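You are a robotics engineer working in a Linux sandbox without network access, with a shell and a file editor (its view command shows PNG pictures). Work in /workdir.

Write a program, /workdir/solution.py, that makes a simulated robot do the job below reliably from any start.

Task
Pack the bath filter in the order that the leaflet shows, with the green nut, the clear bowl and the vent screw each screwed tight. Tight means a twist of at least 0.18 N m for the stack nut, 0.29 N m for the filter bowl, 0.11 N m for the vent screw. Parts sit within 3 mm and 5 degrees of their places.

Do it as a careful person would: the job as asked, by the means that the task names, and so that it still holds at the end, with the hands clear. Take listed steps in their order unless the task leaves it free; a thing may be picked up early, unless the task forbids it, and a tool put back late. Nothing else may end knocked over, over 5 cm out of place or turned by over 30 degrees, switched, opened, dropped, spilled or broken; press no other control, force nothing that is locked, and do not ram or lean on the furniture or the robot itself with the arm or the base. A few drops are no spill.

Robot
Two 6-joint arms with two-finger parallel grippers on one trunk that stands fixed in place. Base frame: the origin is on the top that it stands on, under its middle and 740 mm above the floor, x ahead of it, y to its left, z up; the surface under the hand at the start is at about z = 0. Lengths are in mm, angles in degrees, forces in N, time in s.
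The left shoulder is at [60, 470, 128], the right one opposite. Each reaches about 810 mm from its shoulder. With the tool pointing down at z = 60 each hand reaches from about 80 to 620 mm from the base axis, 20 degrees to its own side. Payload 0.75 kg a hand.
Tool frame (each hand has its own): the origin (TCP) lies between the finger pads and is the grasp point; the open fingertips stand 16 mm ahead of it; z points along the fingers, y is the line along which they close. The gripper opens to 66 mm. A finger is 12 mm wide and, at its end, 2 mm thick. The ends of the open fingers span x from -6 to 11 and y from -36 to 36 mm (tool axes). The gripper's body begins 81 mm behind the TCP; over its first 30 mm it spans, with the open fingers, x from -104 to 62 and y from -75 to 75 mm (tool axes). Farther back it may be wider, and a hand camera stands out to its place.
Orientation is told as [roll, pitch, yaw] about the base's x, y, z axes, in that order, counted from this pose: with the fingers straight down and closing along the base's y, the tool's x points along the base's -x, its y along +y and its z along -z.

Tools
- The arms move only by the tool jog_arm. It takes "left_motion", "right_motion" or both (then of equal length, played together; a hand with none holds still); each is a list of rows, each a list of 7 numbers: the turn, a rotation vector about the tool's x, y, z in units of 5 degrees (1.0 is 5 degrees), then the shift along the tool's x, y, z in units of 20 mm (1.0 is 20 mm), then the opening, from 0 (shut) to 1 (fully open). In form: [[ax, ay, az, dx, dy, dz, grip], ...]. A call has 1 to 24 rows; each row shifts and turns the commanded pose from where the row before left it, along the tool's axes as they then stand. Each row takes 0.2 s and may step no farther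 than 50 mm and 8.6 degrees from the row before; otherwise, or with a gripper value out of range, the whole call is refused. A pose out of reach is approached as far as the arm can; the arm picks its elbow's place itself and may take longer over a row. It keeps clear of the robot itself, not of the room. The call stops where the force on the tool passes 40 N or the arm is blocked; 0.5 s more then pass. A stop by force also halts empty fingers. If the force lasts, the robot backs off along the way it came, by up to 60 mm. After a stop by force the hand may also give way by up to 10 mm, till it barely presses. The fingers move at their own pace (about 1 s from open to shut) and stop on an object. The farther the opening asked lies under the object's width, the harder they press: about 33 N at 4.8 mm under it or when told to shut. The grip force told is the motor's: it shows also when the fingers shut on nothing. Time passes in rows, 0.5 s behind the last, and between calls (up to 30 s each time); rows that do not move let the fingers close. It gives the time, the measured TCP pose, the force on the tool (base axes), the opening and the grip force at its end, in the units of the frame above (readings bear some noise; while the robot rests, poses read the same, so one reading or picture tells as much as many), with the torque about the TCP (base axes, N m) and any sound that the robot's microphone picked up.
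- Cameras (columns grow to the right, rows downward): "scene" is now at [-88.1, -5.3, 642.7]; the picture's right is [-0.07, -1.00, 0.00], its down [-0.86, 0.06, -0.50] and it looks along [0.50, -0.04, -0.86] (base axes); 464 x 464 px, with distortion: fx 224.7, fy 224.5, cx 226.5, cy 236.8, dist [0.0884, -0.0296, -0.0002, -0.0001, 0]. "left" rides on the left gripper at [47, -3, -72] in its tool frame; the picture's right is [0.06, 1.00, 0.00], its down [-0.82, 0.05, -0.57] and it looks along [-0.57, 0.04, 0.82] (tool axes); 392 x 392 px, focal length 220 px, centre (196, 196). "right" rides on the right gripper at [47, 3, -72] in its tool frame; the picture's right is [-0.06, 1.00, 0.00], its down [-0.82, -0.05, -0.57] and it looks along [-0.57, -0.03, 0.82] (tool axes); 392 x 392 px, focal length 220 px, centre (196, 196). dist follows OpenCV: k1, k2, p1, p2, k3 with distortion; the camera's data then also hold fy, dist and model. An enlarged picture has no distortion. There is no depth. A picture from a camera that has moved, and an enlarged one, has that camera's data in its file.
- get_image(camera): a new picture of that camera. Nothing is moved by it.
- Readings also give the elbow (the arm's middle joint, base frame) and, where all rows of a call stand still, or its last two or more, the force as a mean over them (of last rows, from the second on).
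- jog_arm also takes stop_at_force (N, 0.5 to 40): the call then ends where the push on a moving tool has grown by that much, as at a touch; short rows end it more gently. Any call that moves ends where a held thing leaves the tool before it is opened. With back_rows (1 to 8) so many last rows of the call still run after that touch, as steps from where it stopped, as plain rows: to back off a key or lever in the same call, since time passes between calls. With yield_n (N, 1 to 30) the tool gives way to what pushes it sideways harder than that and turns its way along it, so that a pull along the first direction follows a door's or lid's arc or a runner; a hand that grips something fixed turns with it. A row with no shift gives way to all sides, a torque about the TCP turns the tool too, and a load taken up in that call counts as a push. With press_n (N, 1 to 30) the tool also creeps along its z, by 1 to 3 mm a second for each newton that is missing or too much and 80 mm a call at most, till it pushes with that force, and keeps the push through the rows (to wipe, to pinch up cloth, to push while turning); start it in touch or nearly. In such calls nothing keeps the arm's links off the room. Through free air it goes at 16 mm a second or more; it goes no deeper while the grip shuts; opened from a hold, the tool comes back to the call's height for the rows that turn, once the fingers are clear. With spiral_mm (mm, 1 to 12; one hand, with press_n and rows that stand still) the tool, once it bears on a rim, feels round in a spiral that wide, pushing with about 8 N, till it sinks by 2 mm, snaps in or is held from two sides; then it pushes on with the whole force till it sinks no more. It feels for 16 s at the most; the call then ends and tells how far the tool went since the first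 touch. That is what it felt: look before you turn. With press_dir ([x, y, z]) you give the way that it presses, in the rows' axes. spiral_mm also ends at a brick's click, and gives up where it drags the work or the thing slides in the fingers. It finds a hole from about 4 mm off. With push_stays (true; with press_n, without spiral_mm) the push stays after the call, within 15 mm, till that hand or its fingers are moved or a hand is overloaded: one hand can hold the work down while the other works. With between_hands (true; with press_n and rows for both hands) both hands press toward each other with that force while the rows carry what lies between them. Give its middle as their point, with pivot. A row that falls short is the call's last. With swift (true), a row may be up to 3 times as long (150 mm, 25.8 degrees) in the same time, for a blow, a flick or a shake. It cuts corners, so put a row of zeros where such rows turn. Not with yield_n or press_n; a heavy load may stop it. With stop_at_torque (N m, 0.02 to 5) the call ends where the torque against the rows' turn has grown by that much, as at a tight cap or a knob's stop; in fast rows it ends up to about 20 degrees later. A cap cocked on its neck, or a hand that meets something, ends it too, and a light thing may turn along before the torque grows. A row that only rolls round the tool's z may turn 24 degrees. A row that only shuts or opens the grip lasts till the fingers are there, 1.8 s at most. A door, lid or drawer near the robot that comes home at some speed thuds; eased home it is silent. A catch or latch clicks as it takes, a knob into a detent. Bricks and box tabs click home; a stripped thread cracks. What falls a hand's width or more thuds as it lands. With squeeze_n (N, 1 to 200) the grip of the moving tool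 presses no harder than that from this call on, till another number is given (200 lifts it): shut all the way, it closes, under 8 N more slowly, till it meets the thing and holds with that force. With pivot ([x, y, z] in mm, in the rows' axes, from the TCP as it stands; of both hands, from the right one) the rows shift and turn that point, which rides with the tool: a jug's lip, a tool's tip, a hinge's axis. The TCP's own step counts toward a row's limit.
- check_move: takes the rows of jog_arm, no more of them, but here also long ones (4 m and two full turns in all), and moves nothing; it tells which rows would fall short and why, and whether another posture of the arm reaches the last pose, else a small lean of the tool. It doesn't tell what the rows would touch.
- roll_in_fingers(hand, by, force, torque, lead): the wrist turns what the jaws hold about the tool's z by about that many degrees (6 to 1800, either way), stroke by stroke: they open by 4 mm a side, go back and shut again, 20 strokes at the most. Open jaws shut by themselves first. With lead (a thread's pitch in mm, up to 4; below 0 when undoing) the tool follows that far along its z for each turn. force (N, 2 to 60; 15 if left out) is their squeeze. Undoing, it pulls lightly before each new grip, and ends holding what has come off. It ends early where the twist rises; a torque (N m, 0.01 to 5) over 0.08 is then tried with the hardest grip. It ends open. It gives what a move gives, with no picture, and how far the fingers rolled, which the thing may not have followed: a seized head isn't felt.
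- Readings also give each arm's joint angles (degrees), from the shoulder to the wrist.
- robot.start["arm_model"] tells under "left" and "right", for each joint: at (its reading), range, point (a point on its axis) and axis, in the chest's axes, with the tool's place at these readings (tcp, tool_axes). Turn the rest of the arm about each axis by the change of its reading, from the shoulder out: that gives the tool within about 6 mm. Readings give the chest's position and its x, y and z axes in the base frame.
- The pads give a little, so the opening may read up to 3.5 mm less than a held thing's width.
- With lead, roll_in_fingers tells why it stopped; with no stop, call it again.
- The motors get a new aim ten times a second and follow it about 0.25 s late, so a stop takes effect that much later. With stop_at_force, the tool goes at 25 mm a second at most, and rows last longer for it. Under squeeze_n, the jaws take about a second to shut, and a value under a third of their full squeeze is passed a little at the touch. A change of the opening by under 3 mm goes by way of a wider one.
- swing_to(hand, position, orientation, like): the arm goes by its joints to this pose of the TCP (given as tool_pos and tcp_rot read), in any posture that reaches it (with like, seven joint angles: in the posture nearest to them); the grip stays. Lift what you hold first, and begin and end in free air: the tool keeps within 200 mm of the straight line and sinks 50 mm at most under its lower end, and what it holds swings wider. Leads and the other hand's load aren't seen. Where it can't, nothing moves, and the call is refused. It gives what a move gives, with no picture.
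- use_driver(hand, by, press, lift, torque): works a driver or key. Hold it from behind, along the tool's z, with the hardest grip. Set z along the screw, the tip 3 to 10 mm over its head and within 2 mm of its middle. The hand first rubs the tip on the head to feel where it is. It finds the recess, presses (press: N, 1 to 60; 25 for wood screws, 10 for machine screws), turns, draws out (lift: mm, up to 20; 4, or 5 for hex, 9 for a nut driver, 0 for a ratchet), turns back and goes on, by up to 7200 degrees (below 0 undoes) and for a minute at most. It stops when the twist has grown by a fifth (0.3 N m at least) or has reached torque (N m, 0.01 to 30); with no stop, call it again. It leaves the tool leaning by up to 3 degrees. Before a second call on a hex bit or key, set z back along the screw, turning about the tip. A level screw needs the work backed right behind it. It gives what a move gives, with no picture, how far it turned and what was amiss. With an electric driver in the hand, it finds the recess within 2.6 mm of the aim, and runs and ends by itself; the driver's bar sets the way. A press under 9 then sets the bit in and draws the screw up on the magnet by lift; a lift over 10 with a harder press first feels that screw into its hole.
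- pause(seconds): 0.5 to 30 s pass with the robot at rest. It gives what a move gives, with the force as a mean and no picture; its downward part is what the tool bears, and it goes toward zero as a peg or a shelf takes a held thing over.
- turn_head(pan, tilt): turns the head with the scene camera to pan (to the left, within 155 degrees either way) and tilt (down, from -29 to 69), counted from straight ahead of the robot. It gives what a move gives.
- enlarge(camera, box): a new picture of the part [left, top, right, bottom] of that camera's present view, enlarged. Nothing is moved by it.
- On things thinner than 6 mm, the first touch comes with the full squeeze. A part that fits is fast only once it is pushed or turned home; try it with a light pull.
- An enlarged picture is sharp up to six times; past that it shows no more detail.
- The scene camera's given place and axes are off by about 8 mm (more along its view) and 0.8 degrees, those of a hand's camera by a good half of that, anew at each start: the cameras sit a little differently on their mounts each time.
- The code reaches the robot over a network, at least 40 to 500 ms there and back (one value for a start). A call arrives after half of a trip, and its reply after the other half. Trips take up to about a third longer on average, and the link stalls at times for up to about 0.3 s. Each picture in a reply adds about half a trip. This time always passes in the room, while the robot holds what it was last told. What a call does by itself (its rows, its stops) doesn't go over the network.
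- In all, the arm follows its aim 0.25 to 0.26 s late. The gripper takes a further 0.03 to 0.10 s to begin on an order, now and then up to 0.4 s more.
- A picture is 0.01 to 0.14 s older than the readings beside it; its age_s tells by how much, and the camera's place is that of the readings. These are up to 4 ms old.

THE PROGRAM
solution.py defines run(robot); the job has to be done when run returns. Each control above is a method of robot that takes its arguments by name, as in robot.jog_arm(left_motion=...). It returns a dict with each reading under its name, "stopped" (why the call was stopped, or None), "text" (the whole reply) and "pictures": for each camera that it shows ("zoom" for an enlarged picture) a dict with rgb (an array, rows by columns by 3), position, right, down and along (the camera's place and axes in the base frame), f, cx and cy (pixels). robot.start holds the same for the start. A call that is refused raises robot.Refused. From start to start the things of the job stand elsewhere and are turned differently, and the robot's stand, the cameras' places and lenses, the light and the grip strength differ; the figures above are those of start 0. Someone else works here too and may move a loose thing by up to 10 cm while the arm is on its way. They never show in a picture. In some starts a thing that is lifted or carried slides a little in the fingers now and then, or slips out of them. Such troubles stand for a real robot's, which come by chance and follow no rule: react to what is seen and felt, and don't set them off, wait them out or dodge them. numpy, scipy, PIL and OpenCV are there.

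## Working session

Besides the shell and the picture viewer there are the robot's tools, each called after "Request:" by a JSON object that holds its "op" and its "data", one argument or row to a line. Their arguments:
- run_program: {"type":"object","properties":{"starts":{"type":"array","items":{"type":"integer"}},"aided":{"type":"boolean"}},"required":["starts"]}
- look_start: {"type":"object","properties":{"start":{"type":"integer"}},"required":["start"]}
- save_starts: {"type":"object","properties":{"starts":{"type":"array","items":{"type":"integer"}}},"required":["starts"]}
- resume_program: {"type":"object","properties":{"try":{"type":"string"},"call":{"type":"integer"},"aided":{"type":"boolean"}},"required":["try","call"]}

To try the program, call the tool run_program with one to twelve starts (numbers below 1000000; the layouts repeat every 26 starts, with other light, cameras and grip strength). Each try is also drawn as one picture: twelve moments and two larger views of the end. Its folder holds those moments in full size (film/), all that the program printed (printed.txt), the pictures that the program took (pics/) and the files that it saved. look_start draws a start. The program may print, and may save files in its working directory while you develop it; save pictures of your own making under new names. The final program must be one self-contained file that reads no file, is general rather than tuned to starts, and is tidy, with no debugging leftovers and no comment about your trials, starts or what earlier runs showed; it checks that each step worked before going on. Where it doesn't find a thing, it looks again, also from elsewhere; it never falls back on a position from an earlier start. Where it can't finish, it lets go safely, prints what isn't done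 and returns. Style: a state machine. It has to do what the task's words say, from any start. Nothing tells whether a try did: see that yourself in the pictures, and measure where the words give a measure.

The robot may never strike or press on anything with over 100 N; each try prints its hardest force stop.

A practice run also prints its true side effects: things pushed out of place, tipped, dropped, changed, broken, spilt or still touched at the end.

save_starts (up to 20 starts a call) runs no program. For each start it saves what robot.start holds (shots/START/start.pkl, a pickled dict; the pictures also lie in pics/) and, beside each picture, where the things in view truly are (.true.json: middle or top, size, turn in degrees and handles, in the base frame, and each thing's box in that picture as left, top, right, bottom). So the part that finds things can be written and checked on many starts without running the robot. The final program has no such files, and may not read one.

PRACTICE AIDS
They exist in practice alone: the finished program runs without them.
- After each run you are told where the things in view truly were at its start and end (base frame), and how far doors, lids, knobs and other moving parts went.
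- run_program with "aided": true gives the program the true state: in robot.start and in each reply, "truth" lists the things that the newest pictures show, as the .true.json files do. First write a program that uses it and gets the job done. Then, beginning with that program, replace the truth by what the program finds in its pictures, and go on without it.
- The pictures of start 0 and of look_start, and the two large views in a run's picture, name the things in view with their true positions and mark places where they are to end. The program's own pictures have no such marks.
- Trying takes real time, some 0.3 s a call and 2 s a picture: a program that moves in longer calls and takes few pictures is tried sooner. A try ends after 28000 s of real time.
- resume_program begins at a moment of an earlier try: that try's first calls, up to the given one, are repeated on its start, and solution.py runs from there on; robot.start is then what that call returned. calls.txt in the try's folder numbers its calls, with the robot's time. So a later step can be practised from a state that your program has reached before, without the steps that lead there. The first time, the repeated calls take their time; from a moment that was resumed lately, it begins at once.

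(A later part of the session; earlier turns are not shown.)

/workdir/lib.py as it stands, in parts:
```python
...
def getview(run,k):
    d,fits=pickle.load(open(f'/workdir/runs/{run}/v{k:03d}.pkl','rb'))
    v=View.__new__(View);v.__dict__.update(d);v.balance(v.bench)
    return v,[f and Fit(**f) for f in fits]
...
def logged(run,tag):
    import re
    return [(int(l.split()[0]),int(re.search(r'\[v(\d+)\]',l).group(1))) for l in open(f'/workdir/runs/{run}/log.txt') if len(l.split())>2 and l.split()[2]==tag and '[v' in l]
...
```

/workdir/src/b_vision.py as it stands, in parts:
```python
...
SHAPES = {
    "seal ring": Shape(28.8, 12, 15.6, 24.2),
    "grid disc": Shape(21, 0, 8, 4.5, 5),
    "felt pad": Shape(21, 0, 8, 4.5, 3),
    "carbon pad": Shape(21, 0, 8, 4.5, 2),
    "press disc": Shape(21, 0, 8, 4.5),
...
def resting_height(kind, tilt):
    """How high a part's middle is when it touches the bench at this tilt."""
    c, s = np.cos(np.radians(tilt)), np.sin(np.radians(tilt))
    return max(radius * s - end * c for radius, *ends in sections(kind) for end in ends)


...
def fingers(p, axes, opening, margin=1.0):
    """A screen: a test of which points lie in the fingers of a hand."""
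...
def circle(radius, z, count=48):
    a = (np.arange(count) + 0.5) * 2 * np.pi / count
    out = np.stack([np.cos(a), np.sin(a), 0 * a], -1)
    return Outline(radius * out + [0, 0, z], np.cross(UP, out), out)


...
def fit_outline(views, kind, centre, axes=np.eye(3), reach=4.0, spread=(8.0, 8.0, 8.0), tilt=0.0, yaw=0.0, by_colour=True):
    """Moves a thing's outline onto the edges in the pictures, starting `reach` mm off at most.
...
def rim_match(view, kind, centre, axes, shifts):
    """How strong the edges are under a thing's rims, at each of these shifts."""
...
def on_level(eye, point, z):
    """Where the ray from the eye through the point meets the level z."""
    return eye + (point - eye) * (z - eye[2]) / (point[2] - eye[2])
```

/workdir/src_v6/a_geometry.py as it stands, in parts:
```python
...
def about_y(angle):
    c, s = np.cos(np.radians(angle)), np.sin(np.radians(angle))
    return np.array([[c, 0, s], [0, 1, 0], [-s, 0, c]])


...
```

```bash
cd /workdir && sed -n 420,640p src/b_vision.py; cat lib.py; cat e40.py | head -30; cat x3.py; cat devrun.py
```

```text
                options.append((fit.support + close.support + 0.05 * (tilt == 0), fit))
    return max(options, key=lambda option: option[0], default=(0, None))[1]


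def rim_match(view, kind, centre, axes, shifts):
    """How strong the edges are under a thing's rims, at each of these shifts."""
    outline = rims(kind, (view.eye - centre) @ axes)
    outline = outline[view.unscreened(centre + outline.points @ axes.T)]
    if len(outline.points) < 10:
        return np.zeros(len(shifts))
    points = centre + outline.points @ axes.T
    across = 0.7 * unit(np.cross(outline.along @ axes.T, points - view.eye) + 1e-9)
    one, other = (view.sample(view.shades(), view.project(points + side * across + shifts[:, None])) for side in (-1, 1))
    return np.sqrt(np.minimum(norm(one - other), 0.5)).mean(1)


def shift_grid(*spans):
    """All sums of multiples of the given directions; a span is a direction, its reach and its step."""
    steps = np.meshgrid(*[np.arange(-reach, reach + step / 2, step) for _, reach, step in spans])
    return np.stack(steps, -1).reshape(-1, len(spans)) @ np.array([direction for direction, _, _ in spans])


def fit_held(own, side, kind, centre, axes, most_swing):
    """How a part lies between the fingers, which it may have slid and swung in.

    The holding hand's own picture gives the line on which it lies, the one from the side its place along that line.
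    """
    pinch = own.tool[1][:, 1]
    if kind == "filter bowl":
        slides = shift_grid((np.cross(pinch, UP), 8, 1), (UP, 20, 1)) - 8 * UP
        centre = centre + slides[rim_match(side, kind, centre, axes, slides).argmax()]
    ray = unit(centre - own.eye)
    shifts = shift_grid((pinch, 1.5, 0.75), (np.cross(ray, pinch), 9.6, 0.8), (ray, 4, 4))
    steps = shift_grid((np.array([1.0, 0]), 8, 0.5), (np.array([0, 1.0]), 3.5, 0.5))
    options = []
    for swing in np.linspace(-most_swing, most_swing, 15):
        frame = turn(swing * pinch) @ axes
        match = rim_match(own, kind, centre, frame, shifts) - 0.002 * norm(shifts)
        fit = fit_outline([own], kind, centre + shifts[match.argmax()], frame, 1.5, (2.0, 2.0, 2.0), by_colour=False)
        if fit:
            ray = unit(fit.centre - own.eye)
            beside = rim_match(side, kind, fit.centre, frame, steps @ [ray, UP]) - 0.002 * norm(steps)
            deeper, higher = steps[beside.argmax()]
            options.append((match.max() + beside.max() - 0.002 * abs(swing), fit.centre + deeper * ray, frame, higher))
    if not options:
        return None
    _, centre, axes, higher = max(options, key=lambda option: option[0])
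    side.eye = side.eye - higher * UP
    return fit_outline([own, side], kind, centre, axes, 1.2, (3.0, 3.0, 3.0), 4.0, by_colour=False)


def camera_error(view, kind, centre, axes, reach):
    """How far a camera truly lies beside and over its reckoned place, to judge by a fixed thing in its picture."""
    ray = unit(view.axes @ np.r_[(view.size / 2 - view.centre) / view.focal, 1])
    across = unit(np.cross(ray, UP))
    shifts = shift_grid((across, reach, 0.5), (UP, reach, 0.5))
    match = rim_match(view, kind, centre, axes, shifts) * (1 - 0.1 * (norm(shifts) / reach) ** 2)
    fit = fit_outline([view], kind, centre + shifts[match.argmax()], axes, 1.0, (1.0, 1.0, 1.0), by_colour=False)
    if fit is None or fit.support < 0.4:
        return None
    error = centre - fit.centre
    return error - ray * (error[:2] @ ray[:2]) / (ray[:2] @ ray[:2])


def fit_on_filter(views, kind, centre, highest):
    """Finds a part that sits on the filter at its place, or up to `highest` over it."""
    shifts = np.arange(-3, highest, 0.5)[:, None] * UP
    start = centre + shifts[sum(rim_match(view, kind, centre, np.eye(3), shifts) for view in views).argmax()]
    tilt = 6.0 if kind == "seal ring" else 0.0
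    return fit_outline(views, kind, start, reach=1.5, spread=(0.7, 0.7, 2.0), tilt=tilt, by_colour=False)


def disc_on_top(view, centre):
    """The kind of disc whose colour shows where the top of a disc with this middle would be."""
    face = centre + np.vstack([circle(radius, SHAPES["felt pad"].half, 24).points for radius in (8, 13, 18)])
    pixels = view.project(face[view.shows(face)])
    if len(pixels) < 12:
        return None
    coloured = ("grid disc", "carbon pad", "press disc")
    return next((kind for kind in coloured if np.median(view.sample(view.cue(kind), pixels)) > 0.5), "felt pad")


def wall_colour(view, fit):
    """How much the wall of a found part has that part's colour."""
    wall = circle(SHAPES[fit.kind].radius, 0)
    points = fit.centre + wall[facing(wall, view.eye - fit.centre)].points
    return view.sample(view.cue(fit.kind), view.project(points)).mean()


class Plan:
    """A picture laid on the level plane at height z, cut to what it shows of the bench."""

    CELL = 2.5

    def __init__(self, view, z, around=None, within=None):
        bounds = (BENCH_X, BENCH_Y) if around is None else [(c - within - 40, c + within + 40) for c in around[:2]]
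        xs, ys = (np.arange(*b, self.CELL) for b in bounds)
        grid = np.stack(np.meshgrid(xs, ys, [z], indexing="ij"), -1)[:, :, 0].astype(np.float32)
        uv = view.project(grid)
        rays = grid - view.eye
        valid = view.shows(grid, 3.0) & (-rays[..., 2] > 0.3 * norm(rays)) & (rays @ view.axes[:, 2] < view.focal[0] / 0.42)
        left, top, width, height = cv2.boundingRect(valid.astype(np.uint8))
        self.cut = np.s_[top:top + max(height, 1), left:left + max(width, 1)]
        self.view, self.points, self.uv, self.valid = view, grid, uv[self.cut], valid[self.cut].astype(np.float32)
        self.shares = {}

    def lay(self, image):
        return self.view.sample(image, self.uv)

    def mean(self, laid, inner, outer):
        """The mean over a ring about each point, and the share of that ring which the picture shows."""
        reach = int(outer / self.CELL)
        distance = self.CELL * np.hypot(*np.mgrid[-reach:reach + 1, -reach:reach + 1])
        kernel = ((distance >= inner) & (distance < outer)).astype(np.float32)
        kernel /= kernel.sum()
        if (inner, outer) not in self.shares:
            self.shares[inner, outer] = cv2.filter2D(self.valid, -1, kernel, borderType=cv2.BORDER_CONSTANT)
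        share = self.shares[inner, outer]
        total = cv2.filter2D(laid * self.valid, -1, kernel, borderType=cv2.BORDER_CONSTANT)
        return total / np.maximum(share, 0.05), share


def peaks(points, score, floor, most):
    """The best local maxima that lie off the robot's own feet."""
    tops = (score > floor) & (score == cv2.dilate(score, np.ones((13, 13), np.uint8)))
    for centre, radius in ROBOT_FEET:
        tops &= norm(points[..., :2] - centre) > radius
    return points[tops][np.argsort(-score[tops])[:most]].astype(float)


def find_parts(view, kinds=SHAPES, around=None, within=None):
    """The loose parts that a picture shows lying on the bench."""
    plan = Plan(view, 8.0, around, within)
    found = []
    for kind in kinds:
        shape = SHAPES[kind]
        cue = np.clip(plan.lay(view.cue(kind)), -0.3, 1.1)
        body, share = plan.mean(cue, shape.bore if kind == "seal ring" else 0, shape.radius - 0.5)
        rim, _ = plan.mean(cue, shape.radius + 3, shape.radius + 10)
        score = np.where((share > 0.55) & (body > 0.38), body - np.maximum(rim, -0.1), 0)
        for peak in peaks(plan.points[plan.cut], score, 0.28, shape.count + 5):
            guess = at_height(on_level(view.eye, peak, shape.high if kind == "felt pad" else shape.middle), shape.middle)
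            loose = 0.06 * norm(guess - view.eye)
            fit = fit_outline([view], kind, guess, spread=(loose,) * 3)
            if fit and fit.visible > 0.55 and fit.support > 0.6 and norm(fit.centre - guess) < 2 * loose:
                found.append(fit)
    return found


def spot_contrast(views, kind, z, radius, rim):
    """How much a spot at height z stands out from its rim in that cue, over all pictures, all over the bench."""
    total = weight = None
    for view in views:
        plan = Plan(view, z)
        if total is None:
            total, weight = np.zeros((2,) + plan.points.shape[:2], np.float32)
        cue = np.clip(plan.lay(view.cue(kind)), -0.7, 1.0)
        body, share = plan.mean(cue, 0, radius)
        total[plan.cut] += (share > 0.7) * (body - np.maximum(plan.mean(cue, *rim)[0], -0.7 if kind == "dark" else 0))
        weight[plan.cut] += share > 0.7
    return plan.points, total / (weight + 0.3)


def edge_match(views, kind, centre, axes, within):
    """Tries the outline at every level shift up to `within`; gives the best match and its place."""
    steps = np.arange(-within, within + 1, 2.0)
    shifts = np.stack(np.meshgrid(steps, steps, [0.0]), -1).reshape(-1, 1, 3)
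    total, count = 0.0, 10.0
    for view in views:
        outline = part_outline(kind, (view.eye - centre) @ axes)
        points, out = centre + outline.points @ axes.T + shifts, 1.6 * outline.outward @ axes.T
        inner, outer = (view.sample(view.cue(kind), view.project(points + side * out)) for side in (-1, 1))
        shown = view.shows(points)
        total, count = total + (np.clip(inner - outer, -0.2, 0.5) * shown).sum(1), count + shown.sum(1)
    best = np.argmax(total / count)
    return (total / count)[best], centre + shifts[best, 0], axes


def best_fits(views, kind, spots, within, most, yaws=(0,)):
    """The thing as fitted at those of the spots where its outline matches best, each with its match and its pictures."""
    matches = []
    for spot in spots:
        showing = sorted((v for v in views if v.shows(spot[None], -1)[0]), key=lambda v: -v.pixels_per_mm(spot))[:6]
        matches += [(*edge_match(showing, kind, spot, about_z(yaw), within), showing) for yaw in yaws if showing]
    for match, centre, axes, showing in sorted(matches, key=lambda m: -m[0])[:most]:
        fit = fit_outline(showing, kind, centre, axes, spread=(4.0, 4.0, 2.0), yaw=5.0 * (len(yaws) > 1))
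        if fit:
            yield fit, match, showing


def find_head(views):
    spots = peaks(*spot_contrast(views, "head", BOX_TOP, 43, (68, 85)), 0.15, 3)
    fits = best_fits(views, "head", [at_height(spot, 0) for spot in spots], 22, 1, range(-40, 41, 8))
    return next((fit for fit, match, _ in fits if match > 0.2 and fit.support > 0.3), None)


def find_bowl(views):
    """Tries the clear bowl under every dark spot that may be its nipple."""
    spots = peaks(*spot_contrast(views, "dark", BOWL.high - 3, NIPPLE_RADIUS, (12, 22)), 0.15, 150)
    best = 0.98, None
    for fit, _, showing in best_fits(views, "filter bowl", [at_height(spot, BOWL.middle) for spot in spots], 6, 6):
        close = fit_outline(showing, fit.kind, fit.centre, reach=1.5, spread=(1, 1, 1), by_colour=False)
        if close and fit.support + close.support > best[0]:
            best = fit.support + close.support, fit
    return best[1]


def on_level(eye, point, z):
    """Where the ray from the eye through the point meets the level z."""
    return eye + (point - eye) * (z - eye[2]) / (point[2] - eye[2])
import sys,time,pickle,glob,os
os.environ['OMP_NUM_THREADS']='1';os.environ['OPENBLAS_NUM_THREADS']='1'
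exec(compile(''.join(open(f).read() for f in sorted(glob.glob('/workdir/src/[a-z]_*.py'))),'/workdir/solution.py','exec'))
from PIL import Image
np.set_printoptions(suppress=True,linewidth=180,precision=2)
STARTS=[0,1,2,3,4,5,7,8,9,10,11,12]
class FakeRobot:
    def __init__(s,start): s.start=start
def getlog(s):
    L=pickle.load(open(sorted(glob.glob(f'/workdir/runs/01[3-5]_start{s}/log.pkl'))[0],'rb'))
    arms={h:Arm(FakeRobot(L['start']),h) for h in HANDS}
    models={'scene':SceneModel(),**{h:a.model for h,a in arms.items()}};last={}
    def mk(c,P,own=True):
        v=View(P,c,arms.get(c));models[c].place(v)
        if own:
            col=v.bench_colour();v.balance(col if col is not None else last[c].bench);last[c]=v
        else: v.balance(last[c].bench_colour_in(v))
        return v
    S=mk('scene',L['scene'])
    views=[mk(c,P,c!='scene') for c,P in L['views']];near=[(mk(c,P),mk(c,Z,False)) for c,P,Z in L['near']]
    return L,models,S,views,near
def draw(v,lines,K=3,c=None,half=None,gain=1.2):
    im=cv2.resize(np.clip(v.rgb*gain,0,255).astype(np.uint8),None,fx=K,fy=K,interpolation=cv2.INTER_CUBIC)
    for L in lines:
        for u in np.clip(v.project(np.array(L,float)),-99,999)*K-.5: cv2.circle(im,tuple(np.int32(u*16)),12,(255,0,0),-1,cv2.LINE_AA,4)
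    if c is not None:
        half=np.array(half)*np.ones(2,int);u=np.clip(v.project(np.array(c,float))*K,half,v.size*K-half).astype(int);im=im[u[1]-half[1]:u[1]+half[1],u[0]-half[0]:u[0]+half[0]]
    return im
def tile(ims,cols,path='/workdir/v/a.png'):
    h=max(i.shape[0] for i in ims);w=max(i.shape[1] for i in ims);out=np.zeros((h*-(-len(ims)//cols),w*cols,3),np.uint8)
    for k,i in enumerate(ims): out[k//cols*h:k//cols*h+i.shape[0],k%cols*w:k%cols*w+i.shape[1]]=i
    Image.fromarray(out).save(path)
def getcal(s):
    L,models,S,views,near=getlog(s)
    for k,v in pickle.load(open(f'/workdir/v/cal{s}.pkl','rb')).items(): models[k].values=v
    for v in [S]+views+[x for n in near for x in n]: models[v.camera].place(v)
    return L,models,S,views,near
def getview(run,k):
    d,fits=pickle.load(open(f'/workdir/runs/{run}/v{k:03d}.pkl','rb'))
    v=View.__new__(View);v.__dict__.update(d);v.balance(v.bench)
    return v,[f and Fit(**f) for f in fits]
class _U(pickle.Unpickler):
    def persistent_load(s,k):
        if k=='robot': return None
        return globals()[k[6:]]
U=_U
def getstate(run,name,n=None):
    fs=sorted(glob.glob(f'/workdir/runs/{run}/s*_{name}.pkl'))
    return [_U(open(f,'rb')).load() for f in fs]
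def logged(run,tag):
    import re
    return [(int(l.split()[0]),int(re.search(r'\[v(\d+)\]',l).group(1))) for l in open(f'/workdir/runs/{run}/log.txt') if len(l.split())>2 and l.split()[2]==tag and '[v' in l]
def scatter(x,y,flag,title='',size=380):
    im=np.full((size,size,3),255,np.uint8);x=np.array(x,float);y=np.array(y,float)
    u=30+(x-x.min())/np.ptp(x)*(size-45);v=size-25-(y-y.min())/np.ptp(y)*(size-50)
    for a,b,f in zip(u,v,flag): cv2.circle(im,(int(a),int(b)),2,(220,0,0) if f else (0,160,0),-1)
    for t in np.linspace(0,1,5):
        cv2.putText(im,'%.3g'%(x.min()+t*np.ptp(x)),(int(15+t*(size-50)),size-5),0,.35,(0,0,0));cv2.putText(im,'%.3g'%(y.min()+t*np.ptp(y)),(0,int(size-25-t*(size-50))),0,.35,(0,0,0))
    cv2.putText(im,title,(60,14),0,.45,(0,0,200));return im
def measures(run):
    """(job, own, side, centre, axes) for each logged measure."""
    import re
    L=open(f'/workdir/runs/{run}/log.txt').read().split('\n');out=[]
    for i,l in enumerate(L):
        if '== align' in l and i+5<len(L):
            ks=[int(re.search(r'\[v(\d+)\]',x).group(1)) for x in L[i+1:i+7] if ' rod [v' in x]
            if len(ks)<2: continue
            job=_U(open(f'/workdir/runs/{run}/s{int(l.split()[0]):04d}_align.pkl','rb')).load()[0]
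            vs=[getview(run,k)[0] for k in ks[:2]]
            for v in vs:
                ax=v.axes;job.cameras.models[v.camera].place(v);v.axes=ax
            p,axes=vs[0].tool
            stack=[c for c in job.world.fitted if c[0]==21]
            for v in vs: v.screens=[fingers(p,axes,vs[0].opening),solid([(BOSS_RADIUS-2,0,BOSS_TOP-2),*stack[-1:]],job.world.head.centre)]
            out.append((job,vs[0],vs[1],p+axes@job.hold.seat,axes@job.hold.attitude.T,ks))
    return out
def rimpts(v,f):
    o=rims(f.kind,(v.eye-f.centre)@f.axes);P=f.centre+o.points@f.axes.T;return P[v.unscreened(P)]
def survey_views(run):
    """job after the survey, the whole scene picture, and the views of the (first) survey"""
    import json
    job=U(open(sorted(glob.glob(f'/workdir/runs/{run}/s*_choose.pkl'))[0],'rb')).load()[0]
    for a in job.arms.values():
        if len(a.camera_bias)==3: a.camera_bias=np.r_[a.camera_bias,0,0,0]
        a.opening=66.0
    fs=sorted(glob.glob(f'/workdir/runs/{run}/pics/*.json'),key=lambda f:int(os.path.basename(f).split('_')[0]))
    fs=[f for f in fs if not os.path.basename(f).startswith('000')][:23]
    views=[];last={}
    for f in fs:
        P={**json.load(open(f)),'rgb':np.array(Image.open(f.replace('.json','.png')).convert('RGB'))}
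        cam=f.split('_')[-1][:-5];zoom=cam=='zoom';cam='scene' if zoom else cam
        v=job.cameras.placed(P,cam)
        if zoom: v.balance(last[cam].bench_colour_in(v))
        else:
            col=v.bench_colour();v.balance(col if col is not None else last[cam].bench if cam in last else np.full(3,140.));last[cam]=v
        views.append(v)
    return job,views[0],views[1:]
from ed import *
import re
def edit(name, pairs):
    p=f'/workdir/src/{name}.py'; s=open(p).read()
    for a,b in pairs:
        assert s.count(a)==1,(name,s.count(a),a)
        s=s.replace(a,b)
    open(p,'w').write(s)

RESUME='/workdir/runs/041_start17/s0712_choose.pkl'; STATE=None


# ---- development harness
import pickle, os, traceback
np.set_printoptions(suppress=True, precision=2, linewidth=200)
class Counting:
    def __init__(s, robot): s._r = robot; s.n = 0; s.start = robot.start; s.Refused = robot.Refused; s.last = robot.start
    def __getattr__(s, k):
        f = getattr(s._r, k)
        def call(**kw):
            s.n += 1
            s.last = f(**kw)
            r = s.last
            with open('replies.txt', 'a') as fo:
                fo.write('%d %s %s %s\n' % (s.n, k, {a: (len(b) if 'motion' in a else b) for a, b in kw.items()}, ' '.join('%s=%s' % (a.replace('contact_', ''), r[a]) for a in r if a.split('_')[0] in HANDS and (a.split('_')[0] + '_motion' in kw or a.split('_')[0] == kw.get('hand')) and 'elbow' not in a)))
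            if 'crack' in r.get('text','') or 'thud' in r.get('text','') or 'click' in r.get('text',''):
                with open('log.txt', 'a') as fo: fo.write('%4d SOUND %s\n' % (s.n, [l for l in r['text'].split('\n') if 'crack' in l or 'thud' in l or 'click' in l]))
            odd = [l for l in r.get('text', '').split('\n') if k != 'check_move' and any(w in l for w in ('short', 'reach', 'body', 'slid', 'slip'))]
            if odd:
                with open('log.txt', 'a') as fo: fo.write('%4d ODD %s %s\n' % (s.n, k, odd))
            if r.get('stopped'):
                with open('log.txt', 'a') as fo: fo.write('%4d STOP %s %s\n' % (s.n, k, r['stopped']))
            return s.last
        return call
def _fmt(x):
    if isinstance(x, (float, np.floating)): return '%.2f' % x
    if isinstance(x, (tuple, list)): return '(' + ', '.join(map(_fmt, x)) + ')'
    return str(x)
def _log(self, *a, view=None, fit=None):
    tag = ''
    if view is not None:
        _log.k += 1; tag = ' [v%d]' % _log.k
        im = cv2.resize(np.clip(view.rgb, 0, 255).astype(np.uint8), None, fx=2, fy=2, interpolation=cv2.INTER_CUBIC)
        for f in (fit if isinstance(fit, list) else [fit]):
            if f:
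                o = (rims if a[0] == 'rod' else part_outline)(f.kind, (view.eye - f.centre) @ f.axes); P = f.centre + o.points @ f.axes.T
                for u in np.clip(view.project(P[view.unscreened(P)]), -99, 999) * 2 - .5: cv2.circle(im, tuple(np.int32(u * 16)), 24, (0, 255, 255), -1, cv2.LINE_AA, 4)
        cv2.putText(im, '%d %s' % (_log.k, a[0]), (5, 25), 0, 0.8, (255, 255, 0), 2)
        cv2.imwrite('v%03d.jpg' % _log.k, im[..., ::-1])
        d = dict(view.__dict__); d['rgb'] = view.rgb.astype(np.uint8); d['colour'] = None; d['cues'] = {}; d['masks'] = {}; d['screens'] = []
        pickle.dump((d, [f and dict(f.__dict__) for f in (fit if isinstance(fit, list) else [fit])]), open('v%03d.pkl' % _log.k, 'wb'))
    with open('log.txt', 'a') as f: f.write('%4d %6.1f ' % (self.robot.n, self.robot.last.get('clock', 0)) + ' '.join(map(_fmt, a)) + tag + '\n')
_log.k = 0
Job.log = _log
class _P(pickle.Pickler):
    def persistent_id(s, o):
        if isinstance(o, Counting): return 'robot'
        if isinstance(o, type) and o.__name__ in globals() and globals()[o.__name__] is o and o.__module__ == Job.__module__: return 'class:' + o.__name__
class _U(pickle.Unpickler):
    def persistent_load(s, k): return s.robot if k == 'robot' else globals()[k[6:]]
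def run(robot):
    robot = Counting(robot)
    if RESUME:
        u = _U(open(RESUME, 'rb')); u.robot = robot
        job, name, robot.n = u.load()
        state = getattr(job, STATE or name)
    else:
        job = Job(robot); state = job.survey
    while state:
        job.log('==', state.__name__, job.done)
        _P(open('s%04d_%s.pkl' % (robot.n, state.__name__), 'wb')).dump((job, state.__name__, robot.n))
        try: state = state()
        except Exception:
            job.log(traceback.format_exc()); print(traceback.format_exc()[-600:]); break
    import resource
    print('ended at step', job.done, 'peak MB', resource.getrusage(0).ru_maxrss // 1024, 'cpu', int(resource.getrusage(0).ru_utime))
RESUME = STATE = None
```

```bash
cd /workdir && cp -r src src_v7 && cat vv.py && python3 vv.py 4 500 047_start157:78,79,80,81 && grep -n -A12 "^ 55[0-9] " runs/047_start157/log.txt | cut -c1-220 | head -60
```

```text
import sys,cv2,numpy as np
# usage: vv.py cols size run:k,k,k ...
cols,size=int(sys.argv[1]),int(sys.argv[2]);ims=[]
for a in sys.argv[3:]:
    r,ks=a.split(':');r=r if '_' in r else r
    for k in ks.split(','):
        im=cv2.imread(f'/workdir/runs/{r}/v{int(k):03d}.jpg');ims.append(cv2.resize(im,(size,size),interpolation=cv2.INTER_AREA))
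out=np.zeros((size*-(-len(ims)//cols),size*cols,3),np.uint8)
for k,i in enumerate(ims): out[k//cols*size:k//cols*size+size,k%cols*size:k%cols*size+size]=i
cv2.imwrite('/workdir/v/a.png',out)
444: 552    0.0 search ((vent, [ 389. -347.]), (stac, [ 454. -171.]), (filt, [ 305. -414.])) [v77]
445: 552    0.0 == choose 12
446: 552    0.0 choose stack nut right [ 454.44 -171.26    9.  ] 2.36 147.14 0.00 False
447: 552    0.0 == approach 12
448: 555    0.0 look ([ 1.86  0.4  -6.92], 1.00, 0.94, 0.00, 0.00) () [v78]
449: 555    0.0 == grasp 12
450: 557    0.0 rod ([-1.25  1.13 -6.08], 1.00, 0.74) [v79]
451: 558  767.6   sink [ 0.03 -0.81  0.9 ]
452: 558  767.6   centre [ 0.03 -0.81  0.9 ]
453: 558  767.6 force [-3.2 -2.2  3.3]
454: 559  768.8 shut 25.90 [-0.42  0.27  0.98]
455- 560  770.3 == carry 12
456- 561  776.0 == align 12
457- 566    0.0   error right [-0.2   0.18  1.86]
458- 566    0.0   error left [-0.21 -0.09 -0.19]
459- 566    0.0 rod [v80]
460- 566    0.0 rod [v81]
461- 566    0.0 held 25.80 ([ 2.3  -0.25 -4.23], 1.22, 0.69, 0.53)
462- 566    0.0 == insert 12
463- 567  782.2   sink [ 0.08 -0.22  0.77]
464- 567  782.2   centre [ 0.08 -0.22  0.77]
465- 568  783.8 entered [0.07 0.22 4.31]
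466- 568  783.8 == start_thread 12
```

View /workdir/v/a.png

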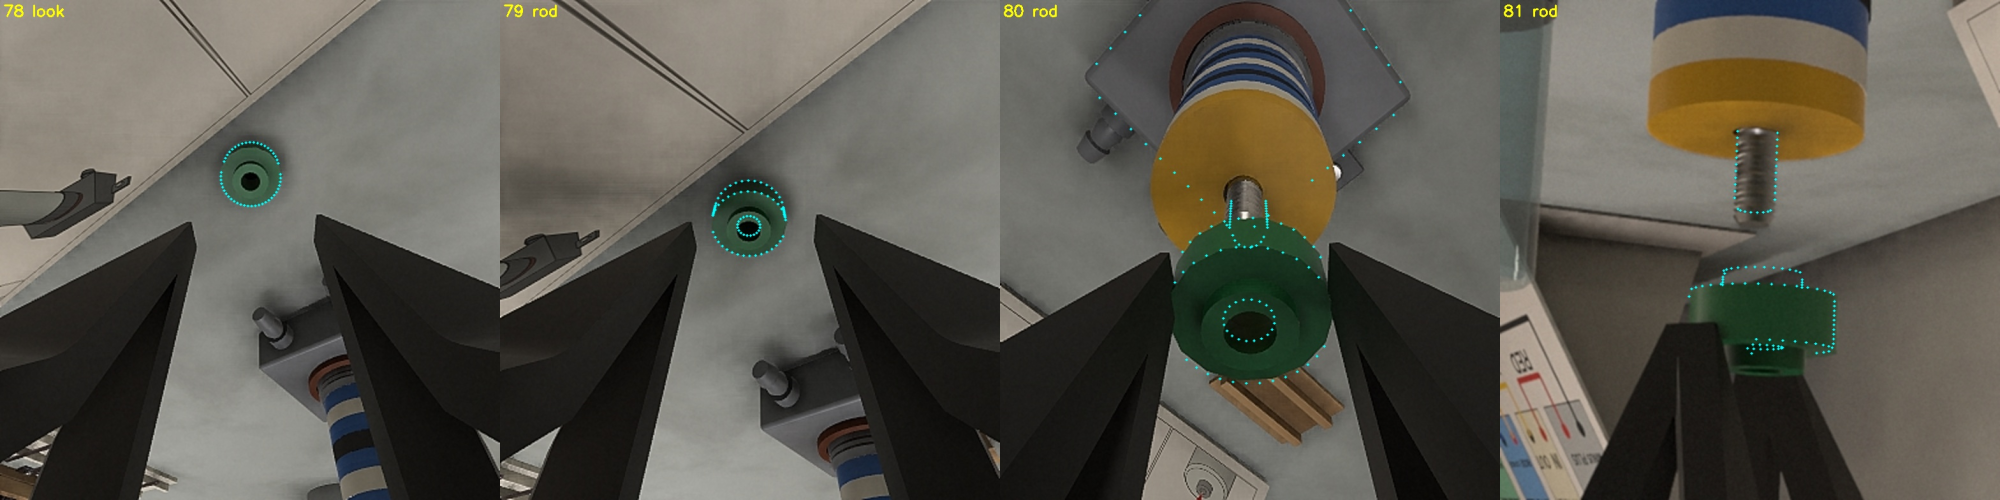

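```bash
cd /workdir && cat > t37.py <<'EOF'
from lib import *
import re
def scores(view,kind,centre):
    out=[]
    for tilt in (0,180):
        axes=about_y(tilt)
        c0=on_level(view.eye, centre, resting_height(kind, tilt))
        fit = fit_outline([view], kind, c0, axes, spread=(6, 6, 3))
        close = fit and fit_outline([view], kind, fit.centre, axes, 1.5, (1, 1, 1), by_colour=False)
        if close:
            stem=circle(SHAPES[kind].stem,-SHAPES[kind].sole,24)
            out.append((tilt,round(fit.support,2),round(close.support,2),round(fit.centre[2]-c0[2],1),round(float(rim_match(view,kind,close.centre,axes,np.zeros((1,3)))[0]),3)))
    return out
for run in sorted(os.listdir('runs')):
    if run[:3] not in('047','045','044','041'): continue
    if not os.path.exists(f'runs/{run}/log.txt'): continue
    for n,k in logged(run,'look'):
        v,f=getview(run,k)
        if f[0] and f[0].kind in('stack nut',):
            v.screens=[fingers(*v.tool,v.opening)]
            print(run,k,f[0].kind,scores(v,f[0].kind,f[0].centre))
EOF
python3 t37.py
```

```text
041_start12 66 stack nut [(0, np.float64(0.98), np.float64(0.86), np.float64(-1.1), 0.707), (180, np.float64(0.98), np.float64(0.59), np.float64(2.8), 0.521)]
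041_start17 66 stack nut [(0, np.float64(1.0), np.float64(0.85), np.float64(-0.9), 0.696), (180, np.float64(1.0), np.float64(0.58), np.float64(3.0), 0.5)]
041_start18 66 stack nut [(0, np.float64(0.96), np.float64(0.77), np.float64(-2.2), 0.707), (180, np.float64(0.98), np.float64(0.56), np.float64(1.8), 0.55)]
041_start18 68 stack nut [(0, np.float64(1.0), np.float64(0.94), np.float64(-0.6), 0.707), (180, np.float64(1.0), np.float64(0.63), np.float64(3.3), 0.512)]
041_start19 64 stack nut [(0, np.float64(0.96), np.float64(0.85), np.float64(-2.5), 0.702), (180, np.float64(0.98), np.float64(0.66), np.float64(1.5), 0.552)]
041_start20 69 stack nut [(0, np.float64(0.96), np.float64(0.82), np.float64(-0.6), 0.703), (180, np.float64(0.96), np.float64(0.56), np.float64(3.4), 0.525)]
041_start20 71 stack nut [(0, np.float64(1.0), np.float64(0.9), np.float64(-0.9), 0.707), (180, np.float64(1.0), np.float64(0.5), np.float64(3.0), 0.481)]
041_start21 63 stack nut [(0, np.float64(0.88), np.float64(0.81), np.float64(-2.2), 0.707), (180, np.float64(0.92), np.float64(0.52), np.float64(1.7), 0.503)]
041_start23 64 stack nut [(0, np.float64(1.0), np.float64(0.76), np.float64(-0.6), 0.707), (180, np.float64(1.0), np.float64(0.58), np.float64(3.3), 0.501)]
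041_start24 62 stack nut [(0, np.float64(1.0), np.float64(0.82), np.float64(-1.5), 0.703), (180, np.float64(1.0), np.float64(0.52), np.float64(2.4), 0.489)]
041_start25 64 stack nut [(0, np.float64(1.0), np.float64(0.93), np.float64(-1.2), 0.702), (180, np.float64(1.0), np.float64(0.6), np.float64(2.8), 0.531)]
041_start25 66 stack nut [(0, np.float64(1.0), np.float64(0.94), np.float64(-0.9), 0.707), (180, np.float64(1.0), np.float64(0.57), np.float64(3.0), 0.508)]
041_start4 68 stack nut [(0, np.float64(0.94), np.float64(0.92), np.float64(-2.1), 0.707), (180, np.float64(0.94), np.float64(0.65), np.float64(1.7), 0.524)]
044_start104 70 stack nut [(0, np.float64(0.88), np.float64(0.86), np.float64(-0.3), 0.706), (180, np.float64(0.9), np.float64(0.6), np.float64(3.6), 0.532)]
044_start104 72 stack nut [(0, np.float64(0.9), np.float64(0.85), np.float64(-0.5), 0.705), (180, np.float64(0.88), np.float64(0.65), np.float64(3.4), 0.539)]
044_start104 74 stack nut [(0, np.float64(1.0), np.float64(0.89), np.float64(-0.8), 0.695), (180, np.float64(1.0), np.float64(0.59), np.float64(3.1), 0.504)]
044_start106 76 stack nut [(0, np.float64(0.98), np.float64(0.83), np.float64(-1.0), 0.707), (180, np.float64(0.98), np.float64(0.51), np.float64(3.0), 0.521)]
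044_start106 78 stack nut [(0, np.float64(0.98), np.float64(0.63), np.float64(-5.5), 0.707), (180, np.float64(0.85), np.float64(0.44), np.float64(-2.2), 0.518)]
044_start107 68 stack nut [(0, np.float64(0.92), np.float64(0.78), np.float64(-0.9), 0.707), (180, np.float64(0.96), np.float64(0.5), np.float64(2.9), 0.507)]
044_start108 66 stack nut [(0, np.float64(0.92), np.float64(0.85), np.float64(-1.3), 0.707), (180, np.float64(0.94), np.float64(0.58), np.float64(2.5), 0.52)]
044_start109 80 stack nut [(0, np.float64(0.96), np.float64(0.74), np.float64(-2.4), 0.687), (180, np.float64(0.96), np.float64(0.58), np.float64(1.5), 0.507)]
044_start110 64 stack nut [(0, np.float64(0.92), np.float64(0.88), np.float64(-1.2), 0.702), (180, np.float64(0.94), np.float64(0.61), np.float64(2.7), 0.529)]
044_start111 64 stack nut [(0, np.float64(0.98), np.float64(0.88), np.float64(-0.7), 0.707), (180, np.float64(0.98), np.float64(0.62), np.float64(3.3), 0.56)]
044_start111 66 stack nut [(0, np.float64(1.0), np.float64(0.9), np.float64(-0.4), 0.707), (180, np.float64(1.0), np.float64(0.64), np.float64(3.4), 0.509)]
044_start112 100 stack nut [(0, np.float64(0.98), np.float64(0.75), np.float64(-2.1), 0.706), (180, np.float64(0.98), np.float64(0.67), np.float64(1.7), 0.539)]
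044_start113 66 stack nut [(0, np.float64(0.98), np.float64(0.85), np.float64(-2.1), 0.705), (180, np.float64(0.98), np.float64(0.57), np.float64(1.8), 0.532)]
044_start113 68 stack nut [(0, np.float64(1.0), np.float64(0.95), np.float64(-1.2), 0.704), (180, np.float64(1.0), np.float64(0.58), np.float64(2.7), 0.497)]
044_start114 68 stack nut [(0, np.float64(0.96), np.float64(0.86), np.float64(-0.6), 0.707), (180, np.float64(0.96), np.float64(0.54), np.float64(3.4), 0.532)]
044_start114 70 stack nut [(0, np.float64(1.0), np.float64(0.93), np.float64(-0.3), 0.697), (180, np.float64(1.0), np.float64(0.61), np.float64(3.6), 0.515)]
044_start115 67 stack nut [(0, np.float64(0.92), np.float64(0.86), np.float64(-0.6), 0.707), (180, np.float64(0.94), np.float64(0.52), np.float64(3.2), 0.503)]
045_start116 66 stack nut [(0, np.float64(0.98), np.float64(0.8), np.float64(-1.1), 0.707), (180, np.float64(0.98), np.float64(0.49), np.float64(2.7), 0.503)]
045_start117 70 stack nut [(0, np.float64(0.92), np.float64(0.69), np.float64(-1.2), 0.707), (180, np.float64(0.92), np.float64(0.56), np.float64(2.7), 0.517)]
045_start118 69 stack nut [(0, np.float64(0.98), np.float64(0.77), np.float64(-4.5), 0.707), (180, np.float64(0.98), np.float64(0.57), np.float64(-0.7), 0.516)]
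045_start119 67 stack nut [(0, np.float64(0.96), np.float64(0.85), np.float64(-2.0), 0.706), (180, np.float64(0.96), np.float64(0.54), np.float64(1.9), 0.496)]
045_start120 70 stack nut [(0, np.float64(0.96), np.float64(0.82), np.float64(-1.4), 0.707), (180, np.float64(0.98), np.float64(0.75), np.float64(2.5), 0.538)]
045_start121 66 stack nut [(0, np.float64(0.96), np.float64(0.91), np.float64(-0.2), 0.698), (180, np.float64(0.96), np.float64(0.63), np.float64(3.7), 0.52)]
045_start122 156 stack nut [(0, np.float64(0.92), np.float64(0.87), np.float64(-1.5), 0.707), (180, np.float64(0.9), np.float64(0.62), np.float64(2.4), 0.566)]
045_start122 157 stack nut [(0, np.float64(0.94), np.float64(0.89), np.float64(-1.3), 0.707), (180, np.float64(0.94), np.float64(0.67), np.float64(2.6), 0.563)]
045_start122 159 stack nut [(0, np.float64(0.98), np.float64(0.89), np.float64(-1.4), 0.703), (180, np.float64(0.98), np.float64(0.59), np.float64(2.5), 0.516)]
045_start123 66 stack nut [(0, np.float64(0.9), np.float64(0.88), np.float64(-1.2), 0.707), (180, np.float64(0.92), np.float64(0.69), np.float64(2.7), 0.551)]
045_start124 69 stack nut [(0, np.float64(0.96), np.float64(0.93), np.float64(-0.2), 0.703), (180, np.float64(0.96), np.float64(0.56), np.float64(3.8), 0.522)]
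045_start124 71 stack nut [(0, np.float64(1.0), np.float64(0.9), np.float64(-0.3), 0.707), (180, np.float64(1.0), np.float64(0.54), np.float64(3.6), 0.493)]
045_start125 66 stack nut [(0, np.float64(0.71), np.float64(0.86), np.float64(-5.3), 0.707), (180, np.float64(0.69), np.float64(0.27), np.float64(-2.1), 0.497)]
045_start131 74 stack nut [(0, np.float64(1.0), np.float64(0.92), np.float64(-0.5), 0.702), (180, np.float64(1.0), np.float64(0.67), np.float64(3.4), 0.528)]
045_start138 106 stack nut [(0, np.float64(1.0), np.float64(0.86), np.float64(-0.8), 0.707), (180, np.float64(1.0), np.float64(0.61), np.float64(3.1), 0.521)]
047_start140 72 stack nut [(0, np.float64(0.94), np.float64(0.89), np.float64(-0.8), 0.707), (180, np.float64(0.96), np.float64(0.6), np.float64(3.1), 0.526)]
047_start140 74 stack nut [(0, np.float64(1.0), np.float64(0.74), np.float64(-0.1), 0.702), (180, np.float64(1.0), np.float64(0.45), np.float64(3.8), 0.46)]
047_start141 64 stack nut [(0, np.float64(0.98), np.float64(0.84), np.float64(-0.8), 0.707), (180, np.float64(0.98), np.float64(0.61), np.float64(3.2), 0.509)]
047_start142 70 stack nut [(0, np.float64(0.98), np.float64(0.75), np.float64(-2.5), 0.707), (180, np.float64(0.98), np.float64(0.44), np.float64(1.3), 0.511)]
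047_start143 72 stack nut [(0, np.float64(1.0), np.float64(0.85), np.float64(-0.7), 0.707), (180, np.float64(1.0), np.float64(0.49), np.float64(3.2), 0.482)]
047_start144 78 stack nut [(0, np.float64(0.96), np.float64(0.81), np.float64(-2.0), 0.707), (180, np.float64(0.98), np.float64(0.5), np.float64(1.8), 0.514)]
047_start145 70 stack nut [(0, np.float64(1.0), np.float64(0.94), np.float64(-1.7), 0.707), (180, np.float64(1.0), np.float64(0.55), np.float64(2.2), 0.504)]
047_start146 66 stack nut [(0, np.float64(0.88), np.float64(0.85), np.float64(-0.3), 0.707), (180, np.float64(0.9), np.float64(0.67), np.float64(3.5), 0.55)]
047_start149 69 stack nut [(0, np.float64(0.96), np.float64(0.9), np.float64(-1.4), 0.707), (180, np.float64(0.96), np.float64(0.57), np.float64(2.5), 0.508)]
047_start149 73 stack nut [(0, np.float64(0.96), np.float64(0.84), np.float64(-1.5), 0.705), (180, np.float64(0.96), np.float64(0.6), np.float64(2.4), 0.501)]
047_start157 71 stack nut [(0, np.float64(1.0), np.float64(0.93), np.float64(-0.3), 0.705), (180, np.float64(1.0), np.float64(0.63), np.float64(3.6), 0.515)]
047_start157 78 stack nut [(0, np.float64(0.94), np.float64(0.78), np.float64(-6.9), 0.695), (180, np.float64(0.94), np.float64(0.77), np.float64(-3.0), 0.643)]
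047_start173 64 stack nut [(0, np.float64(1.0), np.float64(0.78), np.float64(-1.5), 0.698), (180, np.float64(1.0), np.float64(0.66), np.float64(2.4), 0.53)]
047_start174 70 stack nut [(0, np.float64(0.98), np.float64(0.81), np.float64(-0.9), 0.707), (180, np.float64(0.98), np.float64(0.51), np.float64(3.0), 0.527)]
047_start174 72 stack nut [(0, np.float64(1.0), np.float64(0.85), np.float64(0.3), 0.706), (180, np.float64(1.0), np.float64(0.61), np.float64(4.2), 0.52)]
```

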